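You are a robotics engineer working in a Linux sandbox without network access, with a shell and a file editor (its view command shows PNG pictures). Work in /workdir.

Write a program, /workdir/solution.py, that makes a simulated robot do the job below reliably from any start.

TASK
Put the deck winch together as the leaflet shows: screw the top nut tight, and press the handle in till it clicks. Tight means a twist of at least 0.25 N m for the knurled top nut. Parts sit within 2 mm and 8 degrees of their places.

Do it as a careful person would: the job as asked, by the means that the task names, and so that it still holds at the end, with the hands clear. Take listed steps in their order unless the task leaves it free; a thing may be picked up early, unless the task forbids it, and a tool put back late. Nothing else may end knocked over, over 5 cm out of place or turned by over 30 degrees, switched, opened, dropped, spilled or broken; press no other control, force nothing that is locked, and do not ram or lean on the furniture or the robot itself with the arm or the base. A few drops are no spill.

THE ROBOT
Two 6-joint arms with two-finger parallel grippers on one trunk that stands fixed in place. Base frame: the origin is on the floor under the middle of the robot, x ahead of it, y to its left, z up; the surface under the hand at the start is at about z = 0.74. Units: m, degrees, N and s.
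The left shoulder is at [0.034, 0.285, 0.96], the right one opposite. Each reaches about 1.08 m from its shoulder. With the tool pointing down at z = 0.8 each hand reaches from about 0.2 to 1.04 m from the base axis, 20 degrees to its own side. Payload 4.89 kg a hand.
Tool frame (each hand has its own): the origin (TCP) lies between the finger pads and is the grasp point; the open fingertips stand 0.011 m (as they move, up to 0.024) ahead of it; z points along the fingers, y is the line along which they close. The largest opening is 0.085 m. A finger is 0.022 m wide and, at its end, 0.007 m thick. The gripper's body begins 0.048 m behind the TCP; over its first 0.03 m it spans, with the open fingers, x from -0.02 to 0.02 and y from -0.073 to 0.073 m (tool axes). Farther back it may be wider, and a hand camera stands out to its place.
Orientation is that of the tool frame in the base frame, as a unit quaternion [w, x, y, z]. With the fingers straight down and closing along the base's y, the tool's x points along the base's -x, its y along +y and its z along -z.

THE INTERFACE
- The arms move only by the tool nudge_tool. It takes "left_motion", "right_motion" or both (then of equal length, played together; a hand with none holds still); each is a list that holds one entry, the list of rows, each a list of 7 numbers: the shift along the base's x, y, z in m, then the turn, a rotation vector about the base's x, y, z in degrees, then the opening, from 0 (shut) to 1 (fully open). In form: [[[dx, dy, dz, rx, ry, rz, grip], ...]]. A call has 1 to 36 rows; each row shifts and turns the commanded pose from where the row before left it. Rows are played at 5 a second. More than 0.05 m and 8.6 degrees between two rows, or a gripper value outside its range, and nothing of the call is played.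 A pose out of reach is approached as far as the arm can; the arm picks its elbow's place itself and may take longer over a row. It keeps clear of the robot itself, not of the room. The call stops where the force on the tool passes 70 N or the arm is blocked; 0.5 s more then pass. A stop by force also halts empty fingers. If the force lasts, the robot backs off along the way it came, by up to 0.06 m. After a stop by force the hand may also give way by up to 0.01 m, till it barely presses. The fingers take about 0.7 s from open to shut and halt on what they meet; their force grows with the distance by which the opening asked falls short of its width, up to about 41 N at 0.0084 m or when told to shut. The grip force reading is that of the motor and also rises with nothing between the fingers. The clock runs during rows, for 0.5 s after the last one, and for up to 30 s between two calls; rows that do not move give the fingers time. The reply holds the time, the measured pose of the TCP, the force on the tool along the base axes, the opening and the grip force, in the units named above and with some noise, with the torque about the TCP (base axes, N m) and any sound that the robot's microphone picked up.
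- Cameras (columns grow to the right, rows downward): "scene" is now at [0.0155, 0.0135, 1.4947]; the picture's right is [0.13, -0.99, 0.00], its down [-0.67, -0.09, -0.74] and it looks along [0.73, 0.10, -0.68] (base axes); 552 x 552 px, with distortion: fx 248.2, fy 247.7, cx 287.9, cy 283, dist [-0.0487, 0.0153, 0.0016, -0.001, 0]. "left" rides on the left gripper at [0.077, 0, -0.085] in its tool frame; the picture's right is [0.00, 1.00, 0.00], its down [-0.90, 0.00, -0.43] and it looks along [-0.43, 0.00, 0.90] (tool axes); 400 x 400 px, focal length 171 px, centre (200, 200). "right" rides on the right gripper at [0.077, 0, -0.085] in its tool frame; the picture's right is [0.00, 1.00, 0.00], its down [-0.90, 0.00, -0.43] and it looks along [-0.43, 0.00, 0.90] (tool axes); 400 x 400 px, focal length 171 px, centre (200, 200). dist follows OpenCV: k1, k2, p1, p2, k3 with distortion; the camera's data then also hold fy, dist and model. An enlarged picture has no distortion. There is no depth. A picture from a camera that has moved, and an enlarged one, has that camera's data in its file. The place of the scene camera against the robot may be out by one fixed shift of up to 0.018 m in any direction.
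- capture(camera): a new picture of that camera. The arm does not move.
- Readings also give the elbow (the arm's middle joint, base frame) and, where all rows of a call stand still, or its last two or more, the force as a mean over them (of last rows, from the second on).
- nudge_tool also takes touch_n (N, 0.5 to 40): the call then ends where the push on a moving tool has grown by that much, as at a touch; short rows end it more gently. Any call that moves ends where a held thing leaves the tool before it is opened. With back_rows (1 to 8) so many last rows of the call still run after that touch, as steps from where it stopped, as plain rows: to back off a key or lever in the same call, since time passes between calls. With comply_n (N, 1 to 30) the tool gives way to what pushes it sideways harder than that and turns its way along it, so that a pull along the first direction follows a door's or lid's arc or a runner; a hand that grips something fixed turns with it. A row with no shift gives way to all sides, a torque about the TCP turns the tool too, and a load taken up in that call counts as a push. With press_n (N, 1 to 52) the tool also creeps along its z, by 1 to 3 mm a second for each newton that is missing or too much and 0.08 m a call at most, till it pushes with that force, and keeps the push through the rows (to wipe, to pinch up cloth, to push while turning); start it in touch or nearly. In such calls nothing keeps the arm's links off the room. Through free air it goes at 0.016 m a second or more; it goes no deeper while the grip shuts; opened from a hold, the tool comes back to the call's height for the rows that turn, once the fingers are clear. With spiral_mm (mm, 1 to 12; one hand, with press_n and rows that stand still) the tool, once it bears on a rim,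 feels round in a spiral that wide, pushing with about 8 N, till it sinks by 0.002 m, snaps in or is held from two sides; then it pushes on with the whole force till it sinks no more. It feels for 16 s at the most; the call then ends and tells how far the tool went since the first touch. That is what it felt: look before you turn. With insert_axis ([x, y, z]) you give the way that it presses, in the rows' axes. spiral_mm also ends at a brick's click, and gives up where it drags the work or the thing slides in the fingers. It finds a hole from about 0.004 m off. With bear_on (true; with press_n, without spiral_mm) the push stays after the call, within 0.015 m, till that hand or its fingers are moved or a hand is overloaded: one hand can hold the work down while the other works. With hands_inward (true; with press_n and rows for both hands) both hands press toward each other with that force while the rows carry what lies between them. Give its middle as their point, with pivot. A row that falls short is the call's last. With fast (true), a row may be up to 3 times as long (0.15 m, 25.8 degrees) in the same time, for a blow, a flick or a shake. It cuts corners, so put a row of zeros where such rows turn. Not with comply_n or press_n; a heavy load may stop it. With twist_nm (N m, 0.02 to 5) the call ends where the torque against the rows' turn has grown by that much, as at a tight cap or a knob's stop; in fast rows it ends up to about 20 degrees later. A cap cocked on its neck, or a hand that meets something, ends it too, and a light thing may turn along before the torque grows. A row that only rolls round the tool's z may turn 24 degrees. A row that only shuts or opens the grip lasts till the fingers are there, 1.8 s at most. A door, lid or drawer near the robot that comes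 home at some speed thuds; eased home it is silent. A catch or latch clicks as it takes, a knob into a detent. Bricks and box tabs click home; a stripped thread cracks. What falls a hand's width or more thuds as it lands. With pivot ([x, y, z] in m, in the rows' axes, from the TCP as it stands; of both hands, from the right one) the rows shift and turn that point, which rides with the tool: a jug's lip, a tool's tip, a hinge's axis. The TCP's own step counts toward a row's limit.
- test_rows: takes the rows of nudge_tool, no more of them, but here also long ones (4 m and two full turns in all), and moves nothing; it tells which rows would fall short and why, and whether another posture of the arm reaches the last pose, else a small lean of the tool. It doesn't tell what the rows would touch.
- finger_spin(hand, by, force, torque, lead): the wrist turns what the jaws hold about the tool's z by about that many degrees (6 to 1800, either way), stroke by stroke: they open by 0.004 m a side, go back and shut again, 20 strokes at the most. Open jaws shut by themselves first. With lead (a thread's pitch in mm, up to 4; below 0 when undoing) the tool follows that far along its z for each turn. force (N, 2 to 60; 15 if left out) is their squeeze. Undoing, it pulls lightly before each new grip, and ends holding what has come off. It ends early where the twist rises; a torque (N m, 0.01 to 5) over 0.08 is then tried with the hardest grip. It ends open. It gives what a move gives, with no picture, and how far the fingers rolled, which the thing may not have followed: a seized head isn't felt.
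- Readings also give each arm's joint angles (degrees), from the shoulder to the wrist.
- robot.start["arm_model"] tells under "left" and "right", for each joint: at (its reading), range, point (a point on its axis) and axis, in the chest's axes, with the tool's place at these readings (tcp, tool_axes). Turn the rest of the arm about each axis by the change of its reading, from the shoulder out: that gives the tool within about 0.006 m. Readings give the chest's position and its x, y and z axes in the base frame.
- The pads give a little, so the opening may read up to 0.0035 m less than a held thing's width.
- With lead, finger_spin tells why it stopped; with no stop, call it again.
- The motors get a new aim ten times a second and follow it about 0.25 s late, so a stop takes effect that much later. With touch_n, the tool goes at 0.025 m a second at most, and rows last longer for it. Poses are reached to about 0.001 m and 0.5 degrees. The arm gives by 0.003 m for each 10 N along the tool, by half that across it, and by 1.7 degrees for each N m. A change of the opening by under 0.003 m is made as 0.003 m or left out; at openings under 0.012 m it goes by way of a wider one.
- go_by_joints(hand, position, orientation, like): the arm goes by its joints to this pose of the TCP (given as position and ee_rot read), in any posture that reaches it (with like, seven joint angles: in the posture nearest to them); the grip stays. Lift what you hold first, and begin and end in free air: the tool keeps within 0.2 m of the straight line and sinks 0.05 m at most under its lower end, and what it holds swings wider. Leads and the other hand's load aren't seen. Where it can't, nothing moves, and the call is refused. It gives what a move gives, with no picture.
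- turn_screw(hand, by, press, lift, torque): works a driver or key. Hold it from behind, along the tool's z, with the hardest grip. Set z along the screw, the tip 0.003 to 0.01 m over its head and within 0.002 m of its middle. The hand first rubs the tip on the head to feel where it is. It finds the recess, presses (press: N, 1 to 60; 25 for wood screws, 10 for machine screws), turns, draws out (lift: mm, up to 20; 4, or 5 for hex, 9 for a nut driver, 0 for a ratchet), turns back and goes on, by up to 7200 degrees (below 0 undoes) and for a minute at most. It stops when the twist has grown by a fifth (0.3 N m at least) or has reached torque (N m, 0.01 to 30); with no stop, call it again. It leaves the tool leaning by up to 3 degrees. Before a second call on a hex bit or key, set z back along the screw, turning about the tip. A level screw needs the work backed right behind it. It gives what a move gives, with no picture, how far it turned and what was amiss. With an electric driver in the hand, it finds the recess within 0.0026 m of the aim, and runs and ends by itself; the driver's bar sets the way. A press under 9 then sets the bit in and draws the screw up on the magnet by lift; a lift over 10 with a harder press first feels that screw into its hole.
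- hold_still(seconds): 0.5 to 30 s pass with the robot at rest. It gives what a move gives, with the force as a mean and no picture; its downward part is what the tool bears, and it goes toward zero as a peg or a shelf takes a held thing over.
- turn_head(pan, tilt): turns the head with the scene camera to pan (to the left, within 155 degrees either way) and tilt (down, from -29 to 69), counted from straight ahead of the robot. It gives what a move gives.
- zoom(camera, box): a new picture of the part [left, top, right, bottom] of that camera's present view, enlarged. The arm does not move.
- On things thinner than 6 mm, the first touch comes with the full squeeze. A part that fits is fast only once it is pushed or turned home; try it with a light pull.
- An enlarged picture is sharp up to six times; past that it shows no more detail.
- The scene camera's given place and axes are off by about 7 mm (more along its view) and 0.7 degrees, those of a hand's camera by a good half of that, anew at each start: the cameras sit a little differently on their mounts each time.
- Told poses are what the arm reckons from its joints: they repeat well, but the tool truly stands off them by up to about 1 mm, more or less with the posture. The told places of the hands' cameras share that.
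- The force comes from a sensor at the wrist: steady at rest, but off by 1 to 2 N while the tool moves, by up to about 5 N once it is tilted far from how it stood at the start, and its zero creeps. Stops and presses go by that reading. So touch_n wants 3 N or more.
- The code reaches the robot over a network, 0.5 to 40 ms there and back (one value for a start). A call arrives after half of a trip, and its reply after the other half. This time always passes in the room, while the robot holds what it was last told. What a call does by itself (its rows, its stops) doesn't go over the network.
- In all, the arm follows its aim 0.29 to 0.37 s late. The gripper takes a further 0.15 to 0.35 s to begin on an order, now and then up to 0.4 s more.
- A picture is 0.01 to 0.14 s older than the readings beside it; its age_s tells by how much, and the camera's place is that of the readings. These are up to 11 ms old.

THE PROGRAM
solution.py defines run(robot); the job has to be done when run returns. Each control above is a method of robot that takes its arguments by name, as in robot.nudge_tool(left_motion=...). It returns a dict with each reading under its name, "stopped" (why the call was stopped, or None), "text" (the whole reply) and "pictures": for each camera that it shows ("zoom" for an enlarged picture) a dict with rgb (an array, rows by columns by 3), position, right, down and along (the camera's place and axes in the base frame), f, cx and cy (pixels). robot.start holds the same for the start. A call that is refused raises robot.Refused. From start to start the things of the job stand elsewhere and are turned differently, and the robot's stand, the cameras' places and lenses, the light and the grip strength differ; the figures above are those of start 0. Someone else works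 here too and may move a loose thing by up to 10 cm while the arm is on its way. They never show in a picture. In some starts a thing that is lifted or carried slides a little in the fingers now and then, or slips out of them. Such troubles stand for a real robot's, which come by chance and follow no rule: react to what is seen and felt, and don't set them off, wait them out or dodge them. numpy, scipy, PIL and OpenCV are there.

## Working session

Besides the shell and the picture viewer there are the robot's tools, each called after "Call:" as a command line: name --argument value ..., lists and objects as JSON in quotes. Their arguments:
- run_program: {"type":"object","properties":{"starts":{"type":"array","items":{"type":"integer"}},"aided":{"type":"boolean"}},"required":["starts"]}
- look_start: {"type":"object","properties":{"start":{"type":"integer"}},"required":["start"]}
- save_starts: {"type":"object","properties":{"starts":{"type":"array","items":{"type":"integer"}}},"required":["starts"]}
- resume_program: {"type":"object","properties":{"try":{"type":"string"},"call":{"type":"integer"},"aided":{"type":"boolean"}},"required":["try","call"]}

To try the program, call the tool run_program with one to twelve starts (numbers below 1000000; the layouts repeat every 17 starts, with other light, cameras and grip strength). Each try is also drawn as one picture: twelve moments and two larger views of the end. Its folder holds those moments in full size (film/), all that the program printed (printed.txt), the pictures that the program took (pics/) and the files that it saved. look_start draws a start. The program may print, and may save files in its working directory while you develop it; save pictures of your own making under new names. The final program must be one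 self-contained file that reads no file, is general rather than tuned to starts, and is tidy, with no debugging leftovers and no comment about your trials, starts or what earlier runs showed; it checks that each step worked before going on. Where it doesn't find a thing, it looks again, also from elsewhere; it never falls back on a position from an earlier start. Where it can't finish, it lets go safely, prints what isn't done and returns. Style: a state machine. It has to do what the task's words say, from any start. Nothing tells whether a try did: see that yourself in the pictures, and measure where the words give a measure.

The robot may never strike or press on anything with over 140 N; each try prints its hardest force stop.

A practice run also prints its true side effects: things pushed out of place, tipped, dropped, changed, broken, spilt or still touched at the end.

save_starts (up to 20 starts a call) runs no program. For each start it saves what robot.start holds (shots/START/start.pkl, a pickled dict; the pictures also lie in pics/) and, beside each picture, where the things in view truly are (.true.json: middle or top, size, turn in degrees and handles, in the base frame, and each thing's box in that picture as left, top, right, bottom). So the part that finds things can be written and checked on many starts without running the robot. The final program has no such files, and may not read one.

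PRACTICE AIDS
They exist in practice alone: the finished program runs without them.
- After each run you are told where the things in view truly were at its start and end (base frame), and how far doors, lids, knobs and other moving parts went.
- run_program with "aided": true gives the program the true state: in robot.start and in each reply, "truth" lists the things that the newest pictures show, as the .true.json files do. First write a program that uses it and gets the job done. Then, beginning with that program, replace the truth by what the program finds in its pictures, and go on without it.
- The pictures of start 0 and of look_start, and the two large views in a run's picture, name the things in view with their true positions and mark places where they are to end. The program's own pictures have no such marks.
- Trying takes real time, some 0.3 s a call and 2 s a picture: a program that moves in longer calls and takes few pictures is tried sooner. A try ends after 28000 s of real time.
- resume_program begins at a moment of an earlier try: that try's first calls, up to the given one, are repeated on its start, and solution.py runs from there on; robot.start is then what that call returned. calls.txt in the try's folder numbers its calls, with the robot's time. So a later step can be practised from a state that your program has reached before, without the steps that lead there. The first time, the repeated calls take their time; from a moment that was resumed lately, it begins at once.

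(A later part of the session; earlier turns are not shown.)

```bash
cd /workdir && cat src/g_plan.py
```

```text
# ---------------------------------------------------------------- the leaflet's steps, and how to hold each part

@dataclass(eq=False)
class Grasp:
    """A pose of the tool in a part's frame, the part's width between the pads, and how poor a hold that is.

    A part that may swivel as the pads close on it can end up narrower by its give.
    A makeshift grasp is made for the part just as it lies, and is not tried at the part's likenesses.
    """
    frame: np.ndarray
    width: float
    cost: float = 0.0
    give: float = 0.0
    makeshift: bool = False


SLIGHT_LEANS = ((0, 0), (0, 5), (3, 6), (10, 0), (20, 3), (30, 6))
STEEP_LEANS = ((38, 7), (46, 7), (55, 7))
LEANS = SLIGHT_LEANS + STEEP_LEANS
LOW_LEANS = ((0, 0), (0, 7.5), (20, 7.5), (35, 7))
RIGHTING_LEANS = ((20, -4), (35, -6))


def pinches(width, low, at=0, azimuths=(0,), leans=LEANS, cost=0.0, lie=np.eye(4), give=0):
    """Grasps across an upright line of a part, with the pads' lowest corner so many mm above its foot.

    Each lean of the tool comes with the mm by which that line passes the middle of the fingertips.
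    """
    grasps = []
    for azimuth, (lean, aside) in itertools.product(azimuths, sorted({*leans, *((-a, -b) for a, b in leans)})):
        height = low + (11 * np.sign(lean) - aside) * np.sin(np.radians(lean))
        tips = shift(np.array([at, 0, height]) * MM) @ sight_line(azimuth, lean)
        frame = inverse(lie) @ tips @ shift([-aside * MM, 0, -fingertip(width * MM)])
        grasps.append(Grasp(frame, width * MM, cost + abs(lean) / 60 + abs(aside) / 30, give * MM))
    return grasps


def on_its_side(roll, middle):
    """The pose of a part rolled about its x, with the section at so many mm of its height brought to the origin."""
    return turn(roll * X) @ shift(-middle * MM * Z)


def rolled_over(diameter, height, spin=0):
    """Grasps of a round part that lies on its side: across it, and by its two ends."""
    lie, low = on_its_side(90, height / 2) @ turn(spin * Z), max(1.2 - diameter / 2, -10.5)
    return [*pinches(diameter, low, leans=LOW_LEANS + RIGHTING_LEANS, cost=0.3, lie=turn(90 * Z) @ lie),
            *pinches(height, low, leans=LOW_LEANS, cost=0.4, lie=lie),
            *pinches(diameter, -diameter / 5, leans=LOW_LEANS[:2], cost=0.8, lie=turn(90 * Z) @ lie),
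            *pinches(height, -1, leans=LOW_LEANS[:2], cost=0.8, lie=lie)]


def makeshifts(part):
    """Rough grasps from all sides, for a part that lies where no proper one can be had."""
    reach, thinnest = part.shape.size / 8, min(part.shape.high - part.shape.low)
    for yaw, lean, sway, aside, depth in itertools.product(range(0, 360, 15), range(-40, 41, 20), (-15, 0, 15),
                                                           (-10, -6, 0, 6, 10), (0, reach)):
        tips = shift(part.middle) @ sight_line(yaw, lean) @ turn(sway * X) @ shift([aside * MM, 0, depth])
        points = within(tips, part.points)
        points = points[(abs(points[:, 0]) < 11 * MM) & (points[:, 2] < 0)]
        near, far = (points[abs(points[:, 1] - end) < 0.3 * MM].mean(0) for end in np.percentile(points[:, 1], [0, 100]))
        width, skew = far[1] - near[1], angle(far - near, Y)
        if skew < 55 and width < 0.07:
            frame = inverse(part.frame) @ tips @ shift([0, near[1] + width / 2, -fingertip(width)])
            cost = skew / 15 + abs(lean) / 60 + abs(aside) / 30 + 1 - depth / reach
            yield Grasp(frame, width, cost, max(width - thinnest, 0), makeshift=True)


PAWL_ON_FLANK = turn(PAWL_TAPER * Y) @ on_its_side(90, 10)
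GRASPS = {
    AXLE: [*pinches(10, 12.5), *pinches(10, 17, cost=0.3), *pinches(10, 6, leans=[(32, -6.3), (44, -5.5)], cost=0.5),
           *rolled_over(10, 28)],
    GEAR: [*pinches(28.2, 2.5, 0, [15], SLIGHT_LEANS), *pinches(28.2, 7, 0, [15], SLIGHT_LEANS, 0.6),
           *pinches(28.2, -3, 0, [15], STEEP_LEANS), *pinches(28.2, 0.8, 0, [15], [(38, 6), (46, 6)], 0.3),
           *rolled_over(28.2, 14), *rolled_over(28.2, 14, 15)],
    PAWL: [*pinches(17.6, 10, 4.25, (90, -90)), *pinches(9, 8, 0, (0, 180), cost=0.5),
           *pinches(17.6, 3, 4.25, (90, -90), [(38, 5), (46, 5), (55, 5)]),
           *pinches(17.6, 15, 4.25, (90, -90), [(0, 0)], cost=0.6), *pinches(9, 15, 0, (0, 180), [(0, 0)], cost=1),
           *pinches(17.2, 2.8, 4.25, (73.5, 106.5, -73.5, -106.5), [(32, -7.9)], cost=1),
           *pinches(17, 6, 4.2, (65, 115, -65, -115), cost=1, give=8),
           *pinches(14, 6, 3.6, (40, 140, -40, -140), cost=1.2, give=5),
           *pinches(9.6, 6, 0, (16.5, 163.5, -16.5, -163.5), cost=1),
           *pinches(20, -3.8, 1, (0, 180), LOW_LEANS, 0.3, PAWL_ON_FLANK),
           *pinches(20, -1, 0, (0, 180), LOW_LEANS, 0.9, PAWL_ON_FLANK),
           *pinches(17.2, -4.2, 4, (90, -90), LOW_LEANS[:3], 1.2, PAWL_ON_FLANK)],
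    WASHER: [*pinches(42.5, 0), *pinches(42.5, 1, cost=0.4)],
    BEARING: [*pinches(36, 6), *pinches(36, 13, cost=0.1), *rolled_over(36, 22)],
    SPACER: [*pinches(34, 2.5, leans=SLIGHT_LEANS), *pinches(34, 1, leans=STEEP_LEANS), *rolled_over(34, 12)],
    DRUM: [*pinches(60, 66, leans=SLIGHT_LEANS),
           *pinches(60, 49, leans=[(62, 7)], give=3), *pinches(60, 48, leans=STEEP_LEANS[1:], cost=0.6, give=3),
           *pinches(60, -10, leans=[(0, 0)], cost=0.5, lie=turn(90 * Z) @ on_its_side(90, 61.5), give=6)],
    RING: pinches(58, 1.5),
    NUT: [*pinches(39.5, 2.5, leans=SLIGHT_LEANS), *pinches(39.5, 0.8, leans=STEEP_LEANS), *rolled_over(39.5, 12),
          *pinches(39.5, 1, cost=0.1, lie=turn_about(NUT.middle, 180 * X))],
    HANDLE: [*pinches(20.5, 19, 55, (0, 180)),
             *pinches(26.4, 60, CRANK, (90, -90), [(0, 0), (20, 0), (35, 0), (46, 0), (55, 0)], 0.6),
             *[grasp for roll, low, at in itertools.product((90, -90), (-9, -3), (65, 90, 115))
               for grasp in pinches(12, low, at, (0, 180), LEANS, abs(at - 90) / 80 + (low + 9) / 20, on_its_side(roll, 29))]]}
POOREST_FOR_SEATING = {NUT: 0, PAWL: 0.99, DRUM: 0.75}


@cache
def likenesses(shape):
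    """The turns that make no difference to a part."""
    spins = [turn(degrees * Z) for degrees in range(0, 360, shape.period or 15)]
    return spins if shape in (DRUM, NUT, HANDLE) else spins + [turn_about(shape.middle, 180 * X) @ spin for spin in spins]


@dataclass(eq=False)
class Goal:
    """Where a part is to be put, how far above that it starts to go in or on, and what is left to do from there."""
    body: Body
    entry: float = 0.0
    cost: float = 0.0


@dataclass(eq=False)
class Step:
    """A part's seat on the base, and the height at which it starts to go in or on, in mm."""
    shape: Shape
    place: tuple
    mouth: float = 133.5
    yaw: float = 0

    def goal(self, base):
        seat = Body(self.shape, base.frame @ shift(np.array(self.place) * MM) @ turn(self.yaw * Z))
        return Goal(seat, (self.mouth - self.place[2]) * MM)


STEPS = [Step(AXLE, (0, 32, 24), 34), Step(AXLE, (0, -32, 24), 34),
         Step(GEAR, (0, 32, 34), 52), Step(GEAR, (0, -32, 34), 52),
         Step(PAWL, (33, 0, 24), 32, -90), Step(PAWL, (-33, 0, 24), 32, 90),
         Step(WASHER, (0, 0, 50)), Step(BEARING, (0, 0, 55)), Step(SPACER, (0, 0, 77)), Step(BEARING, (0, 0, 89)),
         Step(DRUM, (0, 0, 25)), Step(RING, (0, 0, 113)), Step(NUT, (0, 0, 121.3)), Step(HANDLE, (0, 0, 116), yaw=-90)]
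HOVER = 0.025


@dataclass
class Stance:
    """A pose of the tool at a part, how far the jaws can open there, and how awkward it is."""
    tool: np.ndarray = None
    opening: float = 0.0
    cost: float = np.inf

    def __bool__(self):
        return self.tool is not None


@dataclass
class Transfer:
    """A way to take a part and put it somewhere else."""
    arm: Arm = None
    grasp: Grasp = None
    goal: Goal = None
    pick: Stance = None
    put: Stance = None
    cost: float = np.inf

    def __bool__(self):
        return self.arm is not None


def best_stance(arm, clutter, body, grasp, rise, slacks, bound=np.inf):
    """The least awkward way for a hand to come straight down on a grasp of a body, if one costs less than the bound."""
    best = Stance(cost=bound)
    turns = [np.eye(4)] if grasp.makeshift else likenesses(body.shape)
    tools = [tool for likeness in turns if (tool := body.frame @ likeness @ grasp.frame)[2, 2] < -0.4]
    for cost, tool in sorted(((arm.reluctance(tool), tool) for tool in tools), key=lambda option: option[0]):
        if cost >= best.cost:
            break
        lifted = [shift(height * Z) @ tool for height in np.linspace(0, rise, int(rise / 0.02) + 2)]
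        postures = [solve(place, arm.side) for place in lifted]
        if (clutter.hand_height(tool, grasp.width) < 0.4 * MM
                or not all(in_limits(joints) and clutter.arm_gap(joints, arm.side) > 0.012 for joints in postures)):
            continue
        cost += 0.5 * (clutter.distance(carry(lifted[-1], np.linspace(0.3, 1, 12)[:, None] * MOUNT[:3, 3])) < 6 * MM)
        for rank, slack in enumerate(slacks):
            opening, gap = min(grasp.width + slack, WIDEST), np.inf
            for place, width in [(place, opening) for place in lifted] + [(tool, grasp.width)]:
                gap = min(gap, clutter.hand_gap(place, width))
                total = cost + 0.25 * rank + 0.6 * ramp(gap, 4 * MM, MM)
                if gap < 0.7 * MM or total >= best.cost:
                    break
            else:
                best = Stance(tool, opening, total)
    return best


def pick_stance(arm, clutter, part, grasp, bound=np.inf):
    return best_stance(arm, clutter, part, grasp, 2 * HOVER, (0.016, 0.010, 0.005), bound)


def put_stance(arm, clutter, goal, grasp, bound=np.inf):
    return best_stance(arm, clutter, goal.body, grasp, goal.entry + HOVER, (0.007,), bound)


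def best_transfer(clutter, part, goals, grasps=None):
    """The best way for either arm to carry a part to one of the goals in one hold."""
    best = Transfer()
    for grasp, arm in itertools.product(sorted(grasps or GRASPS[part.shape], key=lambda grasp: grasp.cost), clutter):
        if pick := pick_stance(arm, clutter[arm], part, grasp, best.cost - grasp.cost - 0.05):
            for goal in goals:
                too_poor = goal.entry and grasp.cost > POOREST_FOR_SEATING.get(part.shape, np.inf)
                spent = grasp.cost + pick.cost + goal.cost
                if not too_poor and (put := put_stance(arm, clutter[arm], goal, grasp, best.cost - spent - 0.05)):
                    best = Transfer(arm, grasp, goal, pick, put, spent + put.cost)
    return best


def free_spot(bench, part):
    """A place on the bench, within reach of both hands, with room round it for a part."""
    places = np.array(list(itertools.product(np.arange(0.5, 0.72, 0.02), np.arange(-0.24, 0.25, 0.02), [TABLE])))
    room = KDTree(np.concatenate([body.points[::5, :2] for body in bench.bodies(part)])).query(places[:, :2])[0]
    return places[(np.minimum(room, part.shape.size / 2 + 0.07) - 0.1 * length(places - bench.base.middle)).argmax()]


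def as_it_lies(part, spot):
    """Goals that leave a part tipped as it is, at a spot and headed in various ways."""
    foot = np.r_[part.middle[:2], part.points[:, 2].min()]
    return [Goal(part.moved(shift(spot) @ turn(yaw * Z) @ shift(-foot))) for yaw in range(0, 360, 30)]


def standing(part, spot):
    """Goals at which a part stands upright at a spot."""
    return [Goal(Body(part.shape, shift(spot) @ turn(yaw * Z))) for yaw in range(0, max(part.shape.period, 1), 45)]


def on_edge(spot):
    """Goals at which the nut stands on its rim, half way through being turned over."""
    return as_it_lies(Body(NUT, turn(90 * X)), spot)


def in_socket(seat):
    """Goals at which the handle stands in its socket but still points elsewhere."""
    return [Goal(Body(HANDLE, seat.body.frame @ turn(yaw * Z)), seat.entry) for yaw in range(-180, 0, 30)]


def plan(bench, part, seat):
    """The next transfer on a part's way to its seat, with as few halts on that way as may be."""
    clutter = {arm: bench.clutter(arm, part) for arm in bench.arms}
    spot, goals = free_spot(bench, part), [seat]
    upright = in_socket(seat) if part.shape is HANDLE else standing(part, spot)
    for halts in [], upright, on_edge(spot) if part.shape is NUT else [], as_it_lies(part, spot):
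        for halt in halts:
            halt.cost = 1 + best_transfer(clutter, halt.body, goals).cost
        goals += [halt for halt in halts if halt.cost < np.inf]
        if transfer := best_transfer(clutter, part, goals):
            return transfer
    return plan_removal(bench, part)


def plan_removal(bench, part):
    """A transfer that takes a part to a free spot, in whatever attitude that may be done."""
    spot = free_spot(bench, part)
    clutter = {arm: bench.clutter(arm, part) for arm in bench.arms}
    upright = [] if part.shape is HANDLE else standing(part, spot)
    return best_transfer(clutter, part, upright) or best_transfer(clutter, part, as_it_lies(part, spot + 3 * MM * Z))


def plan_rescue(bench, part):
    """A transfer that takes a part out of a tight place by whatever hold there is."""
    clutter = {arm: bench.clutter(arm, part) for arm in bench.arms}
    return best_transfer(clutter, part, as_it_lies(part, free_spot(bench, part) + 3 * MM * Z), makeshifts(part))


def under_way(part, goal):
    """Whether a round part is already on its shaft or in its hole, so that it only has to go on down."""
    return (goal.entry and part.shape.period < 360 and angle(part.axis, Z) < 20
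            and length((part.middle - goal.body.middle)[:2]) < part.shape.size / 12)


def overhangs(body, part):
    """Whether some of a body lies over a part."""
    undersides, tops = (one.points[one.shape.normals @ one.frame[2, :3] * sign > 0.5] for one, sign in ((body, -1), (part, 1)))
    distances, nearest = KDTree(tops[:, :2]).query(undersides[:, :2])
    return ((distances < part.shape.spacing / 2) & (undersides[:, 2] > tops[nearest, 2] - 2 * MM)).sum() > 5


def obstacle(bench, part):
    """The loose thing that keeps the hands from a part, if it is a loose one."""
    clutter = {arm: bench.clutter(arm, *bench.loose) for arm in bench.arms}
    free = best_transfer(clutter, part, [Goal(part)])
    gaps = {body: Clutter([body], TRUNK).hand_gap(free.pick.tool, free.pick.opening)
            for body in bench.loose if free and body is not part}
    return min((body for body in gaps if gaps[body] < 0.01), key=gaps.get, default=None)
```

```bash
cd /workdir && cat src/h_job.py; cat runs/025_start110/printed.txt
```

```text
# ---------------------------------------------------------------- the state machine

CALIBRATION_SIGHTS = [(0, 0), (60, 30), (0, 62), (-50, 15), (-95, 45), (-160, 15)]
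DOWN = [0, 0, -1]
NUT_TORQUE = 0.42
PATIENCE = 16
MOST_TURNS = 400


class Assembly:
    """The job as a state machine: each state is a method that returns the next state, or None at the end."""

    def __init__(self, robot):
        self.robot, self.bench = robot, Bench(robot)
        self.steps = list(STEPS)
        self.setbacks = 0
        self.last_place = self.part = self.transfer = None
        self.gauged = self.fastened = False

    @property
    def arm(self):
        return self.transfer.arm

    @property
    def shape(self):
        return self.steps[0].shape

    @property
    def seat(self):
        return self.steps[0].goal(self.bench.base)

    def run(self):
        state = self.find_base
        for turns in itertools.count():
            if not state:
                break
            try:
                state = state() if turns < MOST_TURNS else self.finish()
            except (Trouble, self.robot.Refused) as trouble:
                state = self.setback(trouble, self.recover)
        if self.steps:
            print('Not done:', ', '.join(step.shape.name for step in self.steps))
        else:
            print('The winch is together, its nut is tight and its handle has clicked in.')

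    def try_again(self, state):
        self.setbacks += 1
        return state if self.setbacks < PATIENCE else self.finish

    def setback(self, reason, remedy):
        print(f'Setback: {reason}.')
        return self.try_again(remedy)

    # ---- getting to know the bench

    def find_base(self):
        for arm in self.bench.arms:
            self.bench.park(arm)
        any(self.bench.overview(pan, tilt) for pan, tilt in ((0, 43), (12, 48), (-12, 38)))
        return self.calibrate if self.bench.base else self.setback('the winch base is not in sight', self.find_base)

    def calibrate(self):
        sightings = [sighting for arm in self.bench.arms for yaw, tilt in CALIBRATION_SIGHTS
                     for sighting in self.bench.sight_screws(arm, yaw + 20 * self.setbacks, tilt)]
        if not self.bench.calibrate(sightings):
            return self.setback('the base was not seen well enough', self.find_base)
        self.bench.survey()
        return self.search

    def search(self):
        wanted, place = [step.shape for step in self.steps], self.last_place
        if place is not None and length((place - self.seat.body.middle)[:2]) < 0.03 and self.shape in self.bench.missing(wanted):
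            self.bench.trace(self.seat)
        if self.bench.missing(wanted):
            self.bench.search(wanted, place)
        if self.bench.lying(self.shape):
            return self.locate
        self.bench.mirages.clear()
        self.setbacks += 3
        return self.setback(f'no {self.shape.name} is in sight', self.search)

    # ---- fetching a part

    def locate(self):
        if not self.bench.lying(self.shape):
            return self.search
        guess = self.bench.lying(self.shape)[0]
        self.last_place = guess.middle
        self.part = self.bench.study(guess)
        if not self.part:
            return self.setback(f'the {self.shape.name} is not where it was seen', self.search)
        if self.shape is HANDLE and length(self.part.frame[:3, 3] - self.seat.body.frame[:3, 3]) < 0.011:
            if apart(self.part, self.seat.body)[1] > 7:
                return self.swing_handle
            return self.next_step if self.fastened else self.press_handle
        if (self.fastened or self.shape is not NUT) and close_to(self.part, self.seat.body, 1.8 * MM, 6):
            return self.next_step
        if any(overhangs(body, self.part) for body in self.bench.loose if body is not self.part):
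            return self.make_room
        self.transfer = plan(self.bench, self.part, self.seat)
        return self.approach if self.transfer else self.make_room

    def make_room(self):
        """Takes away a loose part that lies on the wanted one or in the hand's way, or else the wanted one itself."""
        on_top = [body for body in self.bench.loose if body is not self.part and overhangs(body, self.part)]
        if guess := on_top[0] if on_top else obstacle(self.bench, self.part):
            self.part = self.bench.study(guess)
        self.transfer = self.part and (guess and plan_removal(self.bench, self.part) or plan_rescue(self.bench, self.part))
        return self.approach if self.transfer else self.setback(f'no hand gets at the {self.shape.name}', self.locate)

    def approach(self):
        arm, part, pick = self.arm, self.part, self.transfer.pick
        arm.tried += [solve(stance.tool, arm.side) for stance in (pick, self.transfer.put)]
        arm.set_opening(pick.opening)
        self.bench.go(arm, shift(2 * HOVER * Z) @ pick.tool)
        view, others = arm.photograph(part.middle, part.shape.size + 0.02, colour_weight=0.3), self.bench.bodies(part)
        if Outline(part, view, others).share > 0.4:
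            seen = refine(part, [view], freedom((5, 5, 0), (0, 0, 0), view.frame), others)
            if seen.score < LIKELY or not close_to(seen, part, 2.5 * MM, 5):
                return self.setback(f'the {part.shape.name} has moved', self.locate)
        return self.grasp

    def grasp(self):
        arm, part, grasp = self.arm, self.part, self.transfer.grasp
        tool = self.transfer.pick.tool
        if arm.glide(tool, 0.004, touch_n=6) and arm.tool[2, 3] > tool[2, 3] + 2 * MM:
            raise Trouble(f'the fingers met something on the way to the {part.shape.name}')
        if part.shape is PAWL and angle(part.axis, Z) > 80 and abs(part.axis @ tool[:3, 1]) < 0.5:
            arm.glide(shift(-3 * MM * Z) @ tool, MM / 2, touch_n=3)  # its thin tip lies flat on the bench
        arm.set_opening(grasp.width - grasp.give - 0.012)
        if not -4 * MM - grasp.give < arm.width - grasp.width < 2 * MM or arm.width < 3 * MM:
            arm.set_opening(self.transfer.pick.opening)
            if part.score < (LIKELY + SURE) / 2:
                self.bench.dismiss(part)
            raise Trouble(f'the fingers did not close on the {part.shape.name}')
        load = Body(part.shape, inverse(arm.tool) @ tool @ inverse(grasp.frame))
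        arm.load = load.moved(shift((within(grasp.frame, part.shape.middle) - load.middle) * Y))
        self.bench.loose.remove(part)
        self.transfer.put.tool = self.transfer.put.tool @ inverse(arm.load.frame @ grasp.frame)
        self.gauged = False
        if under_way(part, self.transfer.goal):
            self.transfer.put.tool = shift(self.seat.body.middle - part.middle) @ righting(part.axis, part.middle) @ arm.tool
            return self.insert
        arm.rise(2 * HOVER)
        return self.carry

    def carry(self):
        """Brings the part over its goal, and there checks how it sits in the fingers."""
        arm, goal = self.arm, self.transfer.goal
        self.bench.go(arm, shift((goal.entry + HOVER) * Z) @ self.transfer.put.tool)
        if not goal.entry:
            return self.set_down
        trusted = self.gauged or arm.load.shape is not HANDLE and self.bench.load_unmoved(arm)
        return self.insert if trusted else self.gauge

    def gauge(self):
        """Measures a part that may have slid in the fingers, and suits the hand's pose to it."""
        arm, self.gauged = self.arm, True
        if arm.load.shape is not HANDLE:
            self.bench.go(arm, shift(free_spot(self.bench, arm.held) + 0.08 * Z - arm.held.middle) @ arm.tool)
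        load = self.bench.gauge_load(arm)
        if load.score < 0.8 * LIKELY:
            raise Trouble(f'the {load.shape.name} does not show well in the hand')
        slid, arm.load = load.shape is not HANDLE and not close_to(load, arm.load, 5 * MM, 8), load
        put = put_stance(arm, self.bench.clutter(arm), self.transfer.goal, Grasp(inverse(load.frame), self.transfer.grasp.width))
        if slid or not put:
            raise Trouble(f'the {load.shape.name} has slid too far in the fingers')
        self.transfer.put = put
        return self.carry

    # ---- putting it in place

    def height(self):
        """How far the held part is above its goal."""
        return self.arm.tool[2, 3] - self.transfer.put.tool[2, 3]

    def lower(self, height, step):
        """Goes straight down till the part is at a height over its goal; tells whether it touched before."""
        drop = height - self.height()
        return drop < -MM / 2 and self.arm.glide(shift(drop * Z) @ self.arm.true(self.arm.aim), step, touch_n=4)

    def let_go(self):
        arm, goal = self.arm, self.transfer.goal
        self.part, arm.load = goal.body.moved(shift(max(self.height(), 0) * Z)), None
        self.bench.loose.insert(0, self.part)
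        arm.set_opening(self.transfer.put.opening)
        arm.rise(goal.entry + HOVER - self.height())

    def set_down(self):
        self.arm.glide(shift(6 * MM * Z) @ self.transfer.put.tool, 0.004, touch_n=4) or self.lower(-6 * MM, MM)
        self.let_go()
        return self.try_again(self.locate)

    def insert(self):
        arm, entry = self.arm, self.transfer.goal.entry
        deep_enough = 8.5 * MM if self.shape in (NUT, HANDLE) else 4 * MM
        touched = arm.glide(shift(min(entry + 3 * MM, self.height()) * Z) @ self.transfer.put.tool, 0.004, touch_n=4)
        for width in 2, 3, 4, None:
            touched = touched or self.lower(entry - 3 * MM, MM) or self.lower(6 * MM, 3 * MM) or self.lower(-3 * MM, MM)
            if self.height() < deep_enough or not width:
                break
            arm.play([STILL] * 4, press_n=9, spiral_mm=width, insert_axis=DOWN)
            touched = False
        if self.height() > deep_enough:
            arm.rise(entry + HOVER - self.height())
            return self.setback(f'the {self.shape.name} does not go in', self.put_aside if self.gauged else self.gauge)
        if self.shape is NUT:
            return self.screw_nut
        self.let_go()
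        return self.locate if self.shape is HANDLE else self.inspect

    def sits(self):
        """Whether the hand's camera shows the part in its seat."""
        seat, others = self.seat.body, self.bench.bodies(self.part)
        view = self.arm.photograph(seat.middle, seat.shape.size + 0.03, colour_weight=0.4)
        turns = [Body(seat.shape, seat.frame @ turn(yaw * Z)) for yaw in ((0, 10, 20) if seat.shape is GEAR else [0])]
        seen = best_of(refine(guess, [view], freedom((0, 0, 20), (5, 5, 20)), others) for guess in turns)
        return seen.score > LIKELY and close_to(seen, seat, 1.8 * MM, 6)

    def inspect(self):
        if not self.sits():
            return self.setback(f'the {self.shape.name} does not show in its seat', self.locate)
        return self.next_step

    def screw_nut(self):
        """Spins the nut down till it is tight. One that is down and spins on freely is on the wrong way up."""
        arm = self.arm
        arm.play([STILL] * 4, press_n=5)
        arm.load = None
        for _ in range(3):
            if arm.order(self.robot.finger_spin, hand=arm.name, by=720, force=20, torque=NUT_TORQUE, lead=2)['stopped']:
                break
        self.fastened = 'torque asked' in (arm.reply['stopped'] or '')
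        spins_freely = not arm.reply['stopped'] and self.height() < 3 * MM
        self.transfer.put.opening = arm.width
        self.let_go()
        if spins_freely:
            self.bench.loose[0] = self.part.turned_over()
        return self.inspect if self.fastened else self.setback('the nut did not come tight', self.locate)

    def swing_handle(self):
        """Turns the handle, which stands loose in its socket, to point as the leaflet shows."""
        seat, part = self.seat.body, self.part
        swing = wrap(heading(seat.frame[:3, 0]) - heading(part.frame[:3, 0]))
        hub = pinches(30, 21, leans=[(0, 0)], azimuths=(0, 180))
        options = [(max(strain(solve(tool, arm.side)) for tool in arc), arm, arc)
                   for arm in self.bench.arms for grasp in hub for whole in (swing, swing - 360 * np.sign(swing))
                   for start in [shift(part.frame[:3, 3]) @ turn(heading(part.frame[:3, 0]) * Z) @ grasp.frame]
                   for arc in [[turn_about(seat.frame[:3, 3], degrees * Z) @ start
                                for degrees in np.linspace(0, whole, int(abs(whole) / 5) + 2)]] if abs(whole) < 200]
        cost, arm, arc = min(options, key=lambda option: option[0])
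        if cost == np.inf:
            raise Trouble('no hand can turn the handle')
        arm.set_opening(0.046)
        self.bench.go(arm, shift(2 * HOVER * Z) @ arc[0])
        arm.glide(arc[0], 0.004, touch_n=6)
        arm.set_opening(0.02)
        arm.follow(arc[1:], twist_nm=1)
        arm.set_opening(0.046)
        self.bench.loose[self.bench.loose.index(part)] = part.moved(arm.tool @ inverse(arc[0]))
        arm.rise(2 * HOVER)
        return self.try_again(self.locate)

    def press_handle(self):
        """Presses on the hub with shut fingers till the handle clicks in."""
        crown = carry(self.part.frame, [-2 * MM, 0, 39 * MM])
        options = [(strain(solve(shift(HOVER * Z) @ tool, arm.side)) + abs(np.sin(np.radians(yaw - 90))) / 5, arm, tool)
                   for arm in self.bench.arms for yaw in range(0, 360, 30)
                   for tool in [shift(crown + fingertip(0) * Z) @ sight_line(yaw, 0)]]
        _, arm, tool = min(options, key=lambda option: option[0])
        self.transfer = Transfer(arm)
        arm.set_opening(0)
        self.bench.go(arm, shift(HOVER * Z) @ tool)
        arm.glide(shift(-0.01 * Z) @ tool, 0.002, touch_n=4)
        for force in 20, 35, 45, 52, 52:
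            arm.play([STILL] * 8, press_n=force)
            self.fastened = any(sound in arm.reply['text'] for sound in ('snap', 'click'))
            if self.fastened:
                break
        arm.rise(HOVER + 0.01)
        return self.locate if self.fastened else self.setback('the handle did not click in', self.locate)

    def next_step(self):
        print(f'The {self.shape.name} is in place.')
        self.bench.loose.remove(self.part)
        self.bench.fitted.append(self.seat.body)
        self.steps.pop(0)
        self.setbacks, self.fastened = 0, False
        for arm in self.bench.arms:
            arm.tried.clear()
        return self.locate if self.steps else self.finish

    # ---- when something goes wrong, and at the end

    def recover(self):
        """Frees the hands: a part still held is put down, one that is gone is looked for."""
        for arm in self.bench.arms:
            if arm.load and arm.width > arm.opening + 4 * MM:
                return self.put_aside
            if arm.load:
                self.last_place, arm.load = arm.held.middle, None
            if arm.width > arm.opening + 2 * MM:
                arm.set_opening(arm.width + 0.008)
            if arm.tool[2, 3] < TABLE + 0.06:
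                arm.rise(2 * HOVER)
        if self.bench.doubt:
            return self.find_base
        return self.search if len(self.bench.loose) < len(self.steps) else self.locate

    def put_aside(self):
        """Carries the held part to a free spot, to be taken anew from there."""
        arm, clutter = self.arm, self.bench.clutter(self.arm)
        held, spot = Grasp(inverse(arm.load.frame), arm.width), free_spot(self.bench, arm.held)
        goals = [] if arm.load.shape is HANDLE else standing(arm.held, spot)
        for choice in goals, as_it_lies(self.part, spot), as_it_lies(arm.held, spot):
            options = [(put, goal) for goal in choice if (put := put_stance(arm, clutter, goal, held))]
            if options:
                put, goal = min(options, key=lambda option: option[0].cost)
                self.transfer = Transfer(arm, held, goal, put=put)
                self.bench.go(arm, shift(HOVER * Z) @ put.tool)
                return self.set_down
        raise Trouble(f'there is no way to put the {arm.load.shape.name} down')

    def finish(self):
        """Lets go of whatever is still held, on a support, and takes the hands clear."""
        for arm in self.bench.arms:
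            try:
                if arm.load:
                    arm.glide(shift((TABLE - arm.held.points[:, 2].min()) * Z) @ arm.tool, 0.003, touch_n=4)
                    arm.load = None
                    arm.set_opening(arm.width + 0.008)
                    arm.rise(2 * HOVER)
                self.bench.park(arm)
            except (Trouble, self.robot.Refused) as trouble:
                print(f'The {arm.name} arm stays where it is: {trouble}.')


def run(robot):
    Assembly(robot).run()
```

```bash
cd /workdir && tail -5 solution.py; ls -la --time-style=full-iso runs/025_start110 | head; ls -t --full-time runs/025_start110/pics | head -4; diff <(cat src/[a-h]_*.py) keep/v022.py | wc -l; diff <(cat src/[a-h]_*.py) keep/v025.py | wc -l; cat x/dev.py; python -m pyflakes --version; python -m pycodestyle --version; python -m black --version
```

```text
    except Exception: print(traceback.format_exc()); builtins.print(traceback.format_exc()[-600:])
    finally: save(); pickle.dump(SNAP,open('snap.pkl','wb')); builtins.print('left',len(job.steps))
ONLY=[]
RESUME=None
LIMIT=5400
total 128
drwxr-xr-x  4 agent agent   4096 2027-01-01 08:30:48.587480476 +0000 .
drwxr-xr-x 95 agent agent   4096 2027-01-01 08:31:16.323481646 +0000 ..
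drwxr-xr-x  2 agent agent   4096 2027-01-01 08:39:24.787502249 +0000 .link
-rw-r--r--  1 agent agent   1902 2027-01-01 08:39:25.431502276 +0000 log.txt
drwxr-xr-x  2 agent agent   4096 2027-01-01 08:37:49.298171738 +0000 pics
-rw-r--r--  1 agent agent      0 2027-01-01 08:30:47.351480424 +0000 printed.txt
-rw-r--r--  1 agent agent 106831 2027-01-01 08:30:47.061350950 +0000 solution.py
total 10908
-rw-r--r-- 1 agent agent    191 1970-01-01 00:00:00.000000000 +0000 000_left.json
-rw-r--r-- 1 agent agent 254537 1970-01-01 00:00:00.000000000 +0000 000_left.png
-rw-r--r-- 1 agent agent    198 1970-01-01 00:00:00.000000000 +0000 000_right.json
34
0

def _wrap(cls,name,after=None,before=None):
    f=getattr(cls,name,None)
    if not f: return
    def g(self,*a,**k):
        if before: before(self,*a,**k)
        r=f(self,*a,**k)
        if after: after(self,r,*a,**k)
        return r
    g.__name__=name; setattr(cls,name,g)
import builtins,traceback
def print(*a):
    with open('log.txt','a') as f: builtins.print(*a,file=f)
LIMIT=2400; T0=time.time(); JOB=[None]; STATE=['']; SNAP={}; FITS=[]; SEEN={}
def _tr(b):
    T=[t for t in (JOB[0].robot.truth or []) if NAMES.get(t['name']) is b.shape]
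    if not T: return ''
    t=min(T,key=lambda t:length(t['centre']-b.middle)); return 'err %s tt %d'%(((b.middle-t['centre'])/MM).round(1),t['tilt'])
def _b(b): return 'None' if not b else '%s %.2f %s yaw %.0f tilt %.0f'%(b.shape.name,b.score,(b.middle/MM).round(1),heading(b.frame[:3,0]),angle(b.axis,Z))
def _pack(B): return [(b.shape.name,b.frame,b.score) for b in B if b]
def _state(name):
    def f(s):
        STATE[0]=name; print('[%d t%.0f r%.0f c%.0f] %s %s'%(s.robot.n,max(a.reply['t'] for a in s.bench.arms),time.time()-T0,time.process_time(),name,s.steps[0].shape.name if s.steps else ''))
        if name in('locate','search'):
            b=s.bench; SNAP[s.robot.n]=dict(state=name,n=len(s.steps),base=b.base.frame,lists=[_pack(x) for x in(b.furniture,b.loose,b.fitted,b.mirages)],last=s.last_place,df=(b.doubt,b.floor),
                arms=[dict(mount=a.mount,joint_errors=a.joint_errors,stand=a.stand,bench_tint=a.bench_tint,opening=a.opening,aim=a.aim,reply={k:v for k,v in a.reply.items() if k not in('pictures','truth','arm_model')}) for a in b.arms])
        if name=='approach': t=s.transfer; print('   plan',t.arm.name,'pick lean %.0f put lean %.0f'%(angle(t.pick.tool[:3,2],-Z),angle(t.put.tool[:3,2],-Z)),'w %.1f cost %.2f %.2f %.2f goal %.1f'%(t.grasp.width/MM,t.grasp.cost,t.pick.cost,t.put.cost,t.goal.cost),_b(t.goal.body) if t.goal.cost else '')
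    return f
for _n in 'find_base calibrate search locate approach grasp carry gauge set_down insert inspect screw_nut unscrew_nut swing_handle press_handle make_room drag recover put_aside finish'.split():
    _wrap(Assembly,_n,before=_state(_n))
def _photo(s,v,*a,**k):
    LOG.append(dict(tag='%s#%d'%(STATE[0],s.robot.n),rgb=cv2.imencode('.png',v.rgb)[1].ravel(),f=v.focal,c=v.centre,frame=v.frame,told=v.told,arm=s.name,w=s.width,screens=v.screens,tint=v.bench_tint,cw=v.colour_weight,bodies=[],known=_pack(JOB[0].bench.bodies()),truth=s.robot.truth,held=_pack([s.held] if s.load else []))); v.log=LOG[-1]
_wrap(Arm,'photograph',_photo)
def _study(s,r,p):
    print('   study',_b(r),_tr(r or p))
    for l in LOG[SEEN['n']:]: l['bodies']=_pack([r or p])
_wrap(Bench,'study',_study,lambda *a:SEEN.update(n=len(LOG)))
def _trc(s,r,seat):
    b=best_of(FITS[-4:]); print('   trace',_b(b),_tr(b))
    for l in LOG[-2:]: l['bodies']=_pack([b]); l['tag']='trace'
_wrap(Bench,'trace',_trc)
def _lu(s,r,arm):
    b=best_of(FITS[-2:]); print('   load',r,'%.2f %s'%(b.score,diff(b.moved(inverse(arm.tool)),arm.load)),'nominal',_tr(arm.held)); LOG[-1]['bodies']=_pack([b])
_wrap(Bench,'load_unmoved',_lu)
def _gl(s,r,arm):
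    print('   gauged %.2f %s'%(r.score,diff(r,arm.load)),_tr(r.moved(arm.tool)))
    for l in LOG[-4:]:
        if l['tag'].startswith('gauge'): l['bodies']=_pack([r.moved(arm.tool)])
_wrap(Bench,'gauge_load',_gl)
def _se(s,r,*a):
    for b in s.furniture+s.loose:
        if not hasattr(b,'said'): b.said=1; print('   known',_b(b),getattr(b,'tr',''))
_wrap(Bench,'search',_se)
def _sv(s,r):
    for l,b in zip(LOG[-len(s.furniture):],s.furniture): l['bodies']=_pack([b]); l['tag']='survey'
    print('   survey',['%.2f'%b.score for b in FITS[-4:]])
_wrap(Bench,'survey',_sv)
_wrap(Bench,'overview',lambda s,r,*a:print('   overview',[_b(b) for b in s.bodies()]))
_wrap(Bench,'calibrate',lambda s,r,S:print('   cal',r,len(S),(s.base.frame[:3,3]/MM).round(1),'%.2f'%heading(s.base.frame[:3,0]),*[np.r_[(a.mount-MOUNT)[:3,3]/MM,a.stand[2,3]/MM] for a in s.arms]))
def _order(s,r,c,**k):
    if STATE[0] in('grasp','insert','screw_nut','unscrew_nut','press_handle','set_down','swing_handle','drag') and len(k)>1 or r['stopped'] or 'heard' in r['text']:
        t=JOB[0].transfer; st=t and (t.pick if STATE[0]=='grasp' else t.put)
        rep(s,' '.join('%s=%s'%(a[:6],b) for a,b in k.items() if 'motion' not in a and a not in('insert_axis','hand')),st.tool if st else None)
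_wrap(Arm,'order',_order)
_wrap(Arm,'follow',lambda s,r,T,**k:r and 'short' in r and rep(s,'SHORT %s'%s.joints.round(),T[-1]))
_refine=refine
def refine(*a):
    r=_refine(*a); FITS.append(r); del FITS[:-4]; return r
_take=take_stock
def take_stock(w,V,k):
    r=_take(w,V,k)
    for b in r: b.tr=_tr(b)
    if len(V)==1 and hasattr(V[0],'log') and STATE[0]=='search':
        V[0].log['bodies']=_pack(r); V[0].log['tag']+=' '+w[0].name; V[0].log['wanted']=[x.name for x in w]
    return r
def _sits(s,r):
    b=best_of(FITS[-3:] if s.shape is GEAR else FITS[-1:]); LOG[-1]['bodies']=_pack([b]); print('   sits',r,'%.2f'%b.score,diff(b,s.seat.body),_tr(s.seat.body))
_wrap(Assembly,'sits',_sits)
def run(robot):
    robot=Spy(robot)
    if RESUME:
        import base64,zlib
        R=pickle.loads(zlib.decompress(base64.b64decode(RESUME))); robot.n=R['call']
        robot.start={**R['arms'][0]['reply'],'pictures':{h:dict(rgb=np.zeros((400,400,3),np.uint8),f=171.4,cx=200,cy=200) for h in('left','right')}}
    job=JOB[0]=Assembly(robot)
    if RESUME:
        b=job.bench; SH={s.name:s for s in NAMES.values()}
        b.base=Body(BASE,R['base']); b.furniture,b.loose,b.fitted,b.mirages=[[Body(SH[n],f,s) for n,f,s in x] for x in R['lists']]; b.doubt,b.floor=R['df']
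        for a,d in zip(b.arms,R['arms']): a.__dict__.update(d)
        job.steps=STEPS[-R['n']:]; job.last_place=R['last']; job.find_base=getattr(job,R['state'])
    if ONLY:
        f=job.locate
        def first():
            job.steps=[STEPS[i] for i in ONLY if i>=0]; job.locate=f; return f if job.steps else None
        job.locate=first
    try: job.run()
    except Exception: print(traceback.format_exc()); builtins.print(traceback.format_exc()[-600:])
    finally: save(); pickle.dump(SNAP,open('snap.pkl','wb')); builtins.print('left',len(job.steps))
python3.13: No module named pyflakes
python3.13: No module named pycodestyle
python3.13: No module named black
```

Call:
run_program --starts '[110]'

```text
start 110: the program ran to its end; ended at 1925 s after 377 calls; force stops 0; side effects: none; picture: runs/026_start110/film.png
truly, at the start (base frame, m): winch gear middle [0.446, 0.303, 0.747], turned 56.0 degrees; winch pawl middle [0.653, 0.44, 0.75], turned -121.0 degrees; roller bearing middle [0.558, 0.016, 0.751], turned 119.0 degrees; gear axle middle [0.58, 0.094, 0.754], turned 146.0 degrees; winch gear middle [0.478, 0.178, 0.747], turned -123.0 degrees; roller bearing middle [0.595, -0.141, 0.751], turned -170.0 degrees; thrust washer middle [0.752, 0.312, 0.763], turned -92.0 degrees; bearing spacer middle [0.699, -0.082, 0.746], turned 120.0 degrees; winch drum middle [0.632, -0.292, 0.784], turned -111.0 degrees; top ring middle [0.745, 0.221, 0.765], turned -92.0 degrees; knurled top nut middle [0.821, 0.059, 0.746], turned 83.0 degrees; winch handle middle [0.765, -0.411, 0.798], turned -91.0 degrees; winch parts board middle [0.702, 0.262, 0.753], turned -92.0 degrees; handle rest middle [0.752, -0.309, 0.754], turned -90.0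 degrees
truly, at the end (base frame, m): winch gear middle [0.69, 0.081, 0.781], turned -8.0 degrees; roller bearing middle [0.558, 0.016, 0.751], turned 119.0 degrees; winch gear middle [0.69, 0.018, 0.781], turned -99.0 degrees; winch pawl middle [0.657, 0.054, 0.774], turned 90.0 degrees; roller bearing middle [0.595, -0.141, 0.751], turned -170.0 degrees; thrust washer middle [0.69, 0.05, 0.792], turned -142.0 degrees; bearing spacer middle [0.699, -0.082, 0.746], turned 120.0 degrees; winch drum middle [0.632, -0.292, 0.784], turned -111.0 degrees; top ring middle [0.745, 0.221, 0.765], turned -92.0 degrees; knurled top nut middle [0.821, 0.059, 0.746], turned 83.0 degrees; winch handle middle [0.765, -0.411, 0.798], turned -91.0 degrees; anchor down button middle [0.43, -0.696, 0.778], slid to -0.0 (shut 0.0, open 0.003)
truly, parts that move: anchor down button slides from 0 (shut) to 3 (open) mm: -0 at the start, -0 to -0 on the way, -0 at the end
left 7
```

```bash
cd /workdir && grep -n "roller bearing" runs/026_start110/log.txt | head -5; sed -n '/locate roller bearing/,$p' runs/026_start110/log.txt | cut -c1-170 | head -70; head -20 runs/026_start110/log.txt | cut -c1-330
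```

```text
7:   study roller bearing 0.90 [ 594.9 -141.2  751. ] yaw -100 tilt 0 
12:   known roller bearing 0.90 [ 594.9 -141.2  751. ] yaw -100 tilt 0 
20:   known roller bearing 0.90 [ 594.7 -140.9  751. ] yaw 7 tilt 0 
147:[245 t623 r633 c61] locate roller bearing
148:   study roller bearing 0.88 [ 594.8 -141.   751. ] yaw -74 tilt 0 
[245 t623 r633 c61] locate roller bearing
   study roller bearing 0.88 [ 594.8 -141.   751. ] yaw -74 tilt 0 
[250 t641 r744 c155] make_room roller bearing
   study roller bearing 0.91 [ 594.9 -141.2  751. ] yaw -111 tilt 0 
Setback: no hand gets at the roller bearing.
[254 t681 r827 c209] locate roller bearing
   study roller bearing 0.90 [ 595. -141.  751.] yaw -61 tilt 0 
[258 t718 r940 c293] make_room roller bearing
   study roller bearing 0.92 [ 594.8 -141.1  751. ] yaw -158 tilt 0 
Setback: no hand gets at the roller bearing.
[262 t758 r1021 c346] locate roller bearing
   study roller bearing 0.89 [ 594.9 -141.1  751. ] yaw -176 tilt 0 
[266 t799 r1143 c438] make_room roller bearing
   study roller bearing 0.90 [ 595.1 -141.2  751. ] yaw -105 tilt 0 
Setback: no hand gets at the roller bearing.
[270 t842 r1229 c491] locate roller bearing
   study roller bearing 0.91 [ 594.9 -141.1  751. ] yaw -104 tilt 0 
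[274 t881 r1344 c576] make_room roller bearing
   study roller bearing 0.87 [ 594.7 -140.9  751. ] yaw -158 tilt 0 
Setback: no hand gets at the roller bearing.
[278 t923 r1422 c623] locate roller bearing
   study roller bearing 0.83 [ 594.8 -141.   751. ] yaw 123 tilt 0 
[282 t964 r1536 c709] make_room roller bearing
   study roller bearing 0.86 [ 594.5 -141.   751. ] yaw -167 tilt 0 
Setback: no hand gets at the roller bearing.
[286 t1003 r1610 c757] locate roller bearing
   study roller bearing 0.91 [ 594.8 -141.2  751. ] yaw -68 tilt 0 
[290 t1043 r1726 c842] make_room roller bearing
   study roller bearing 0.87 [ 595. -141.  751.] yaw -35 tilt 0 
Setback: no hand gets at the roller bearing.
[294 t1083 r1804 c892] locate roller bearing
   study roller bearing 0.88 [ 595. -141.  751.] yaw -116 tilt 0 
[298 t1123 r1916 c976] make_room roller bearing
   study roller bearing 0.87 [ 594.8 -141.3  751. ] yaw -40 tilt 0 
Setback: no hand gets at the roller bearing.
[302 t1165 r1994 c1025] locate roller bearing
   study roller bearing 0.90 [ 594.8 -141.1  751. ] yaw -90 tilt 0 
[306 t1203 r2104 c1109] make_room roller bearing
   study roller bearing 0.86 [ 594.9 -141.   751. ] yaw 91 tilt 0 
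Setback: no hand gets at the roller bearing.
[310 t1240 r2183 c1160] locate roller bearing
   study roller bearing 0.90 [ 594.9 -141.2  751. ] yaw -61 tilt 0 
[314 t1280 r2293 c1242] make_room roller bearing
   study roller bearing 0.89 [ 595.1 -141.1  751. ] yaw -131 tilt 0 
Setback: no hand gets at the roller bearing.
[318 t1321 r2367 c1288] locate roller bearing
   study roller bearing 0.90 [ 594.9 -141.1  751. ] yaw -64 tilt 0 
[322 t1358 r2477 c1371] make_room roller bearing
   study roller bearing 0.88 [ 595.  -141.3  751. ] yaw -16 tilt 0 
Setback: no hand gets at the roller bearing.
[326 t1400 r2554 c1418] locate roller bearing
   study roller bearing 0.80 [ 595.  -141.1  751. ] yaw -116 tilt 0 
[331 t1447 r2662 c1499] make_room roller bearing
   study roller bearing 0.92 [ 594.9 -141.1  751. ] yaw -52 tilt 0 
Setback: no hand gets at the roller bearing.
[336 t1493 r2741 c1545] locate roller bearing
   study roller bearing 0.90 [ 595.  -141.1  751. ] yaw -37 tilt 0 
[340 t1531 r2850 c1627] make_room roller bearing
   study roller bearing 0.93 [ 595. -141.  751.] yaw -9 tilt 0 
Setback: no hand gets at the roller bearing.
[344 t1571 r2927 c1677] locate roller bearing
   study roller bearing 0.89 [ 595.  -141.1  751. ] yaw -37 tilt 0 
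[348 t1611 r3043 c1764] make_room roller bearing
   study roller bearing 0.92 [ 595.  -140.9  751. ] yaw -44 tilt 0 
Setback: no hand gets at the roller bearing.
[352 t1652 r3120 c1813] locate roller bearing
   study roller bearing 0.90 [ 595.1 -141.1  751. ] yaw -19 tilt 0 
[356 t1694 r3232 c1897] make_room roller bearing
   study roller bearing 0.93 [ 594.9 -141.1  751. ] yaw -17 tilt 0 
Setback: no hand gets at the roller bearing.
[0 t0 r0 c1] find_base gear axle
   overview ['base 0.70 [685.3  45.5 806.8] yaw -1 tilt 0', 'parts board 0.89 [703.  258.7 753. ] yaw -93 tilt 0', 'leaflet 0.93 [ 932.1 -217.5  872.5] yaw -87 tilt 0', 'leaflet 0.83 [888.3 403.  872.5] yaw 90 tilt 0']
[5 t7 r9 c2] calibrate gear axle
   cal True 44 [690.   50.5 740. ] 0.07 [3.03 0.19 0.62 0.17] [ 1.05  5.29 -0.11  0.17]
   survey ['0.91', '0.40', '0.84', '0.48']
[37 t90 r88 c7] search gear axle
   study roller bearing 0.90 [ 594.9 -141.2  751. ] yaw -100 tilt 0 
   known parts board 0.80 [701.7 262.9 753. ] yaw -92 tilt 0 
   known leaflet 0.91 [ 938.7 -210.6  872.5] yaw -86 tilt 0 
   known leaflet 0.84 [890.5 411.6 872.5] yaw 91 tilt 0 
   known handle rest 0.98 [ 751.4 -308.8  754. ] yaw -90 tilt 0 
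   known roller bearing 0.90 [ 594.9 -141.2  751. ] yaw -100 tilt 0 
   known drum 0.80 [ 632.2 -291.2  784. ] yaw -2 tilt 0 
   known handle 0.85 [ 765.  -410.7  796.7] yaw -91 tilt 19 
   known bearing spacer 1.11 [699.6 -81.8 746. ] yaw 14 tilt 0 
   known top nut 1.02 [820.5  59.6 746. ] yaw 1 tilt 0 
   known gear 1.05 [445.8 303.2 747. ] yaw 5 tilt 0 
   known gear 1.06 [477.6 178.9 747. ] yaw 6 tilt 0 
   known top ring 1.05 [744.8 221.2 765. ] yaw 4 tilt 0 
   known roller bearing 0.90 [ 594.7 -140.9  751. ] yaw 7 tilt 0 
```

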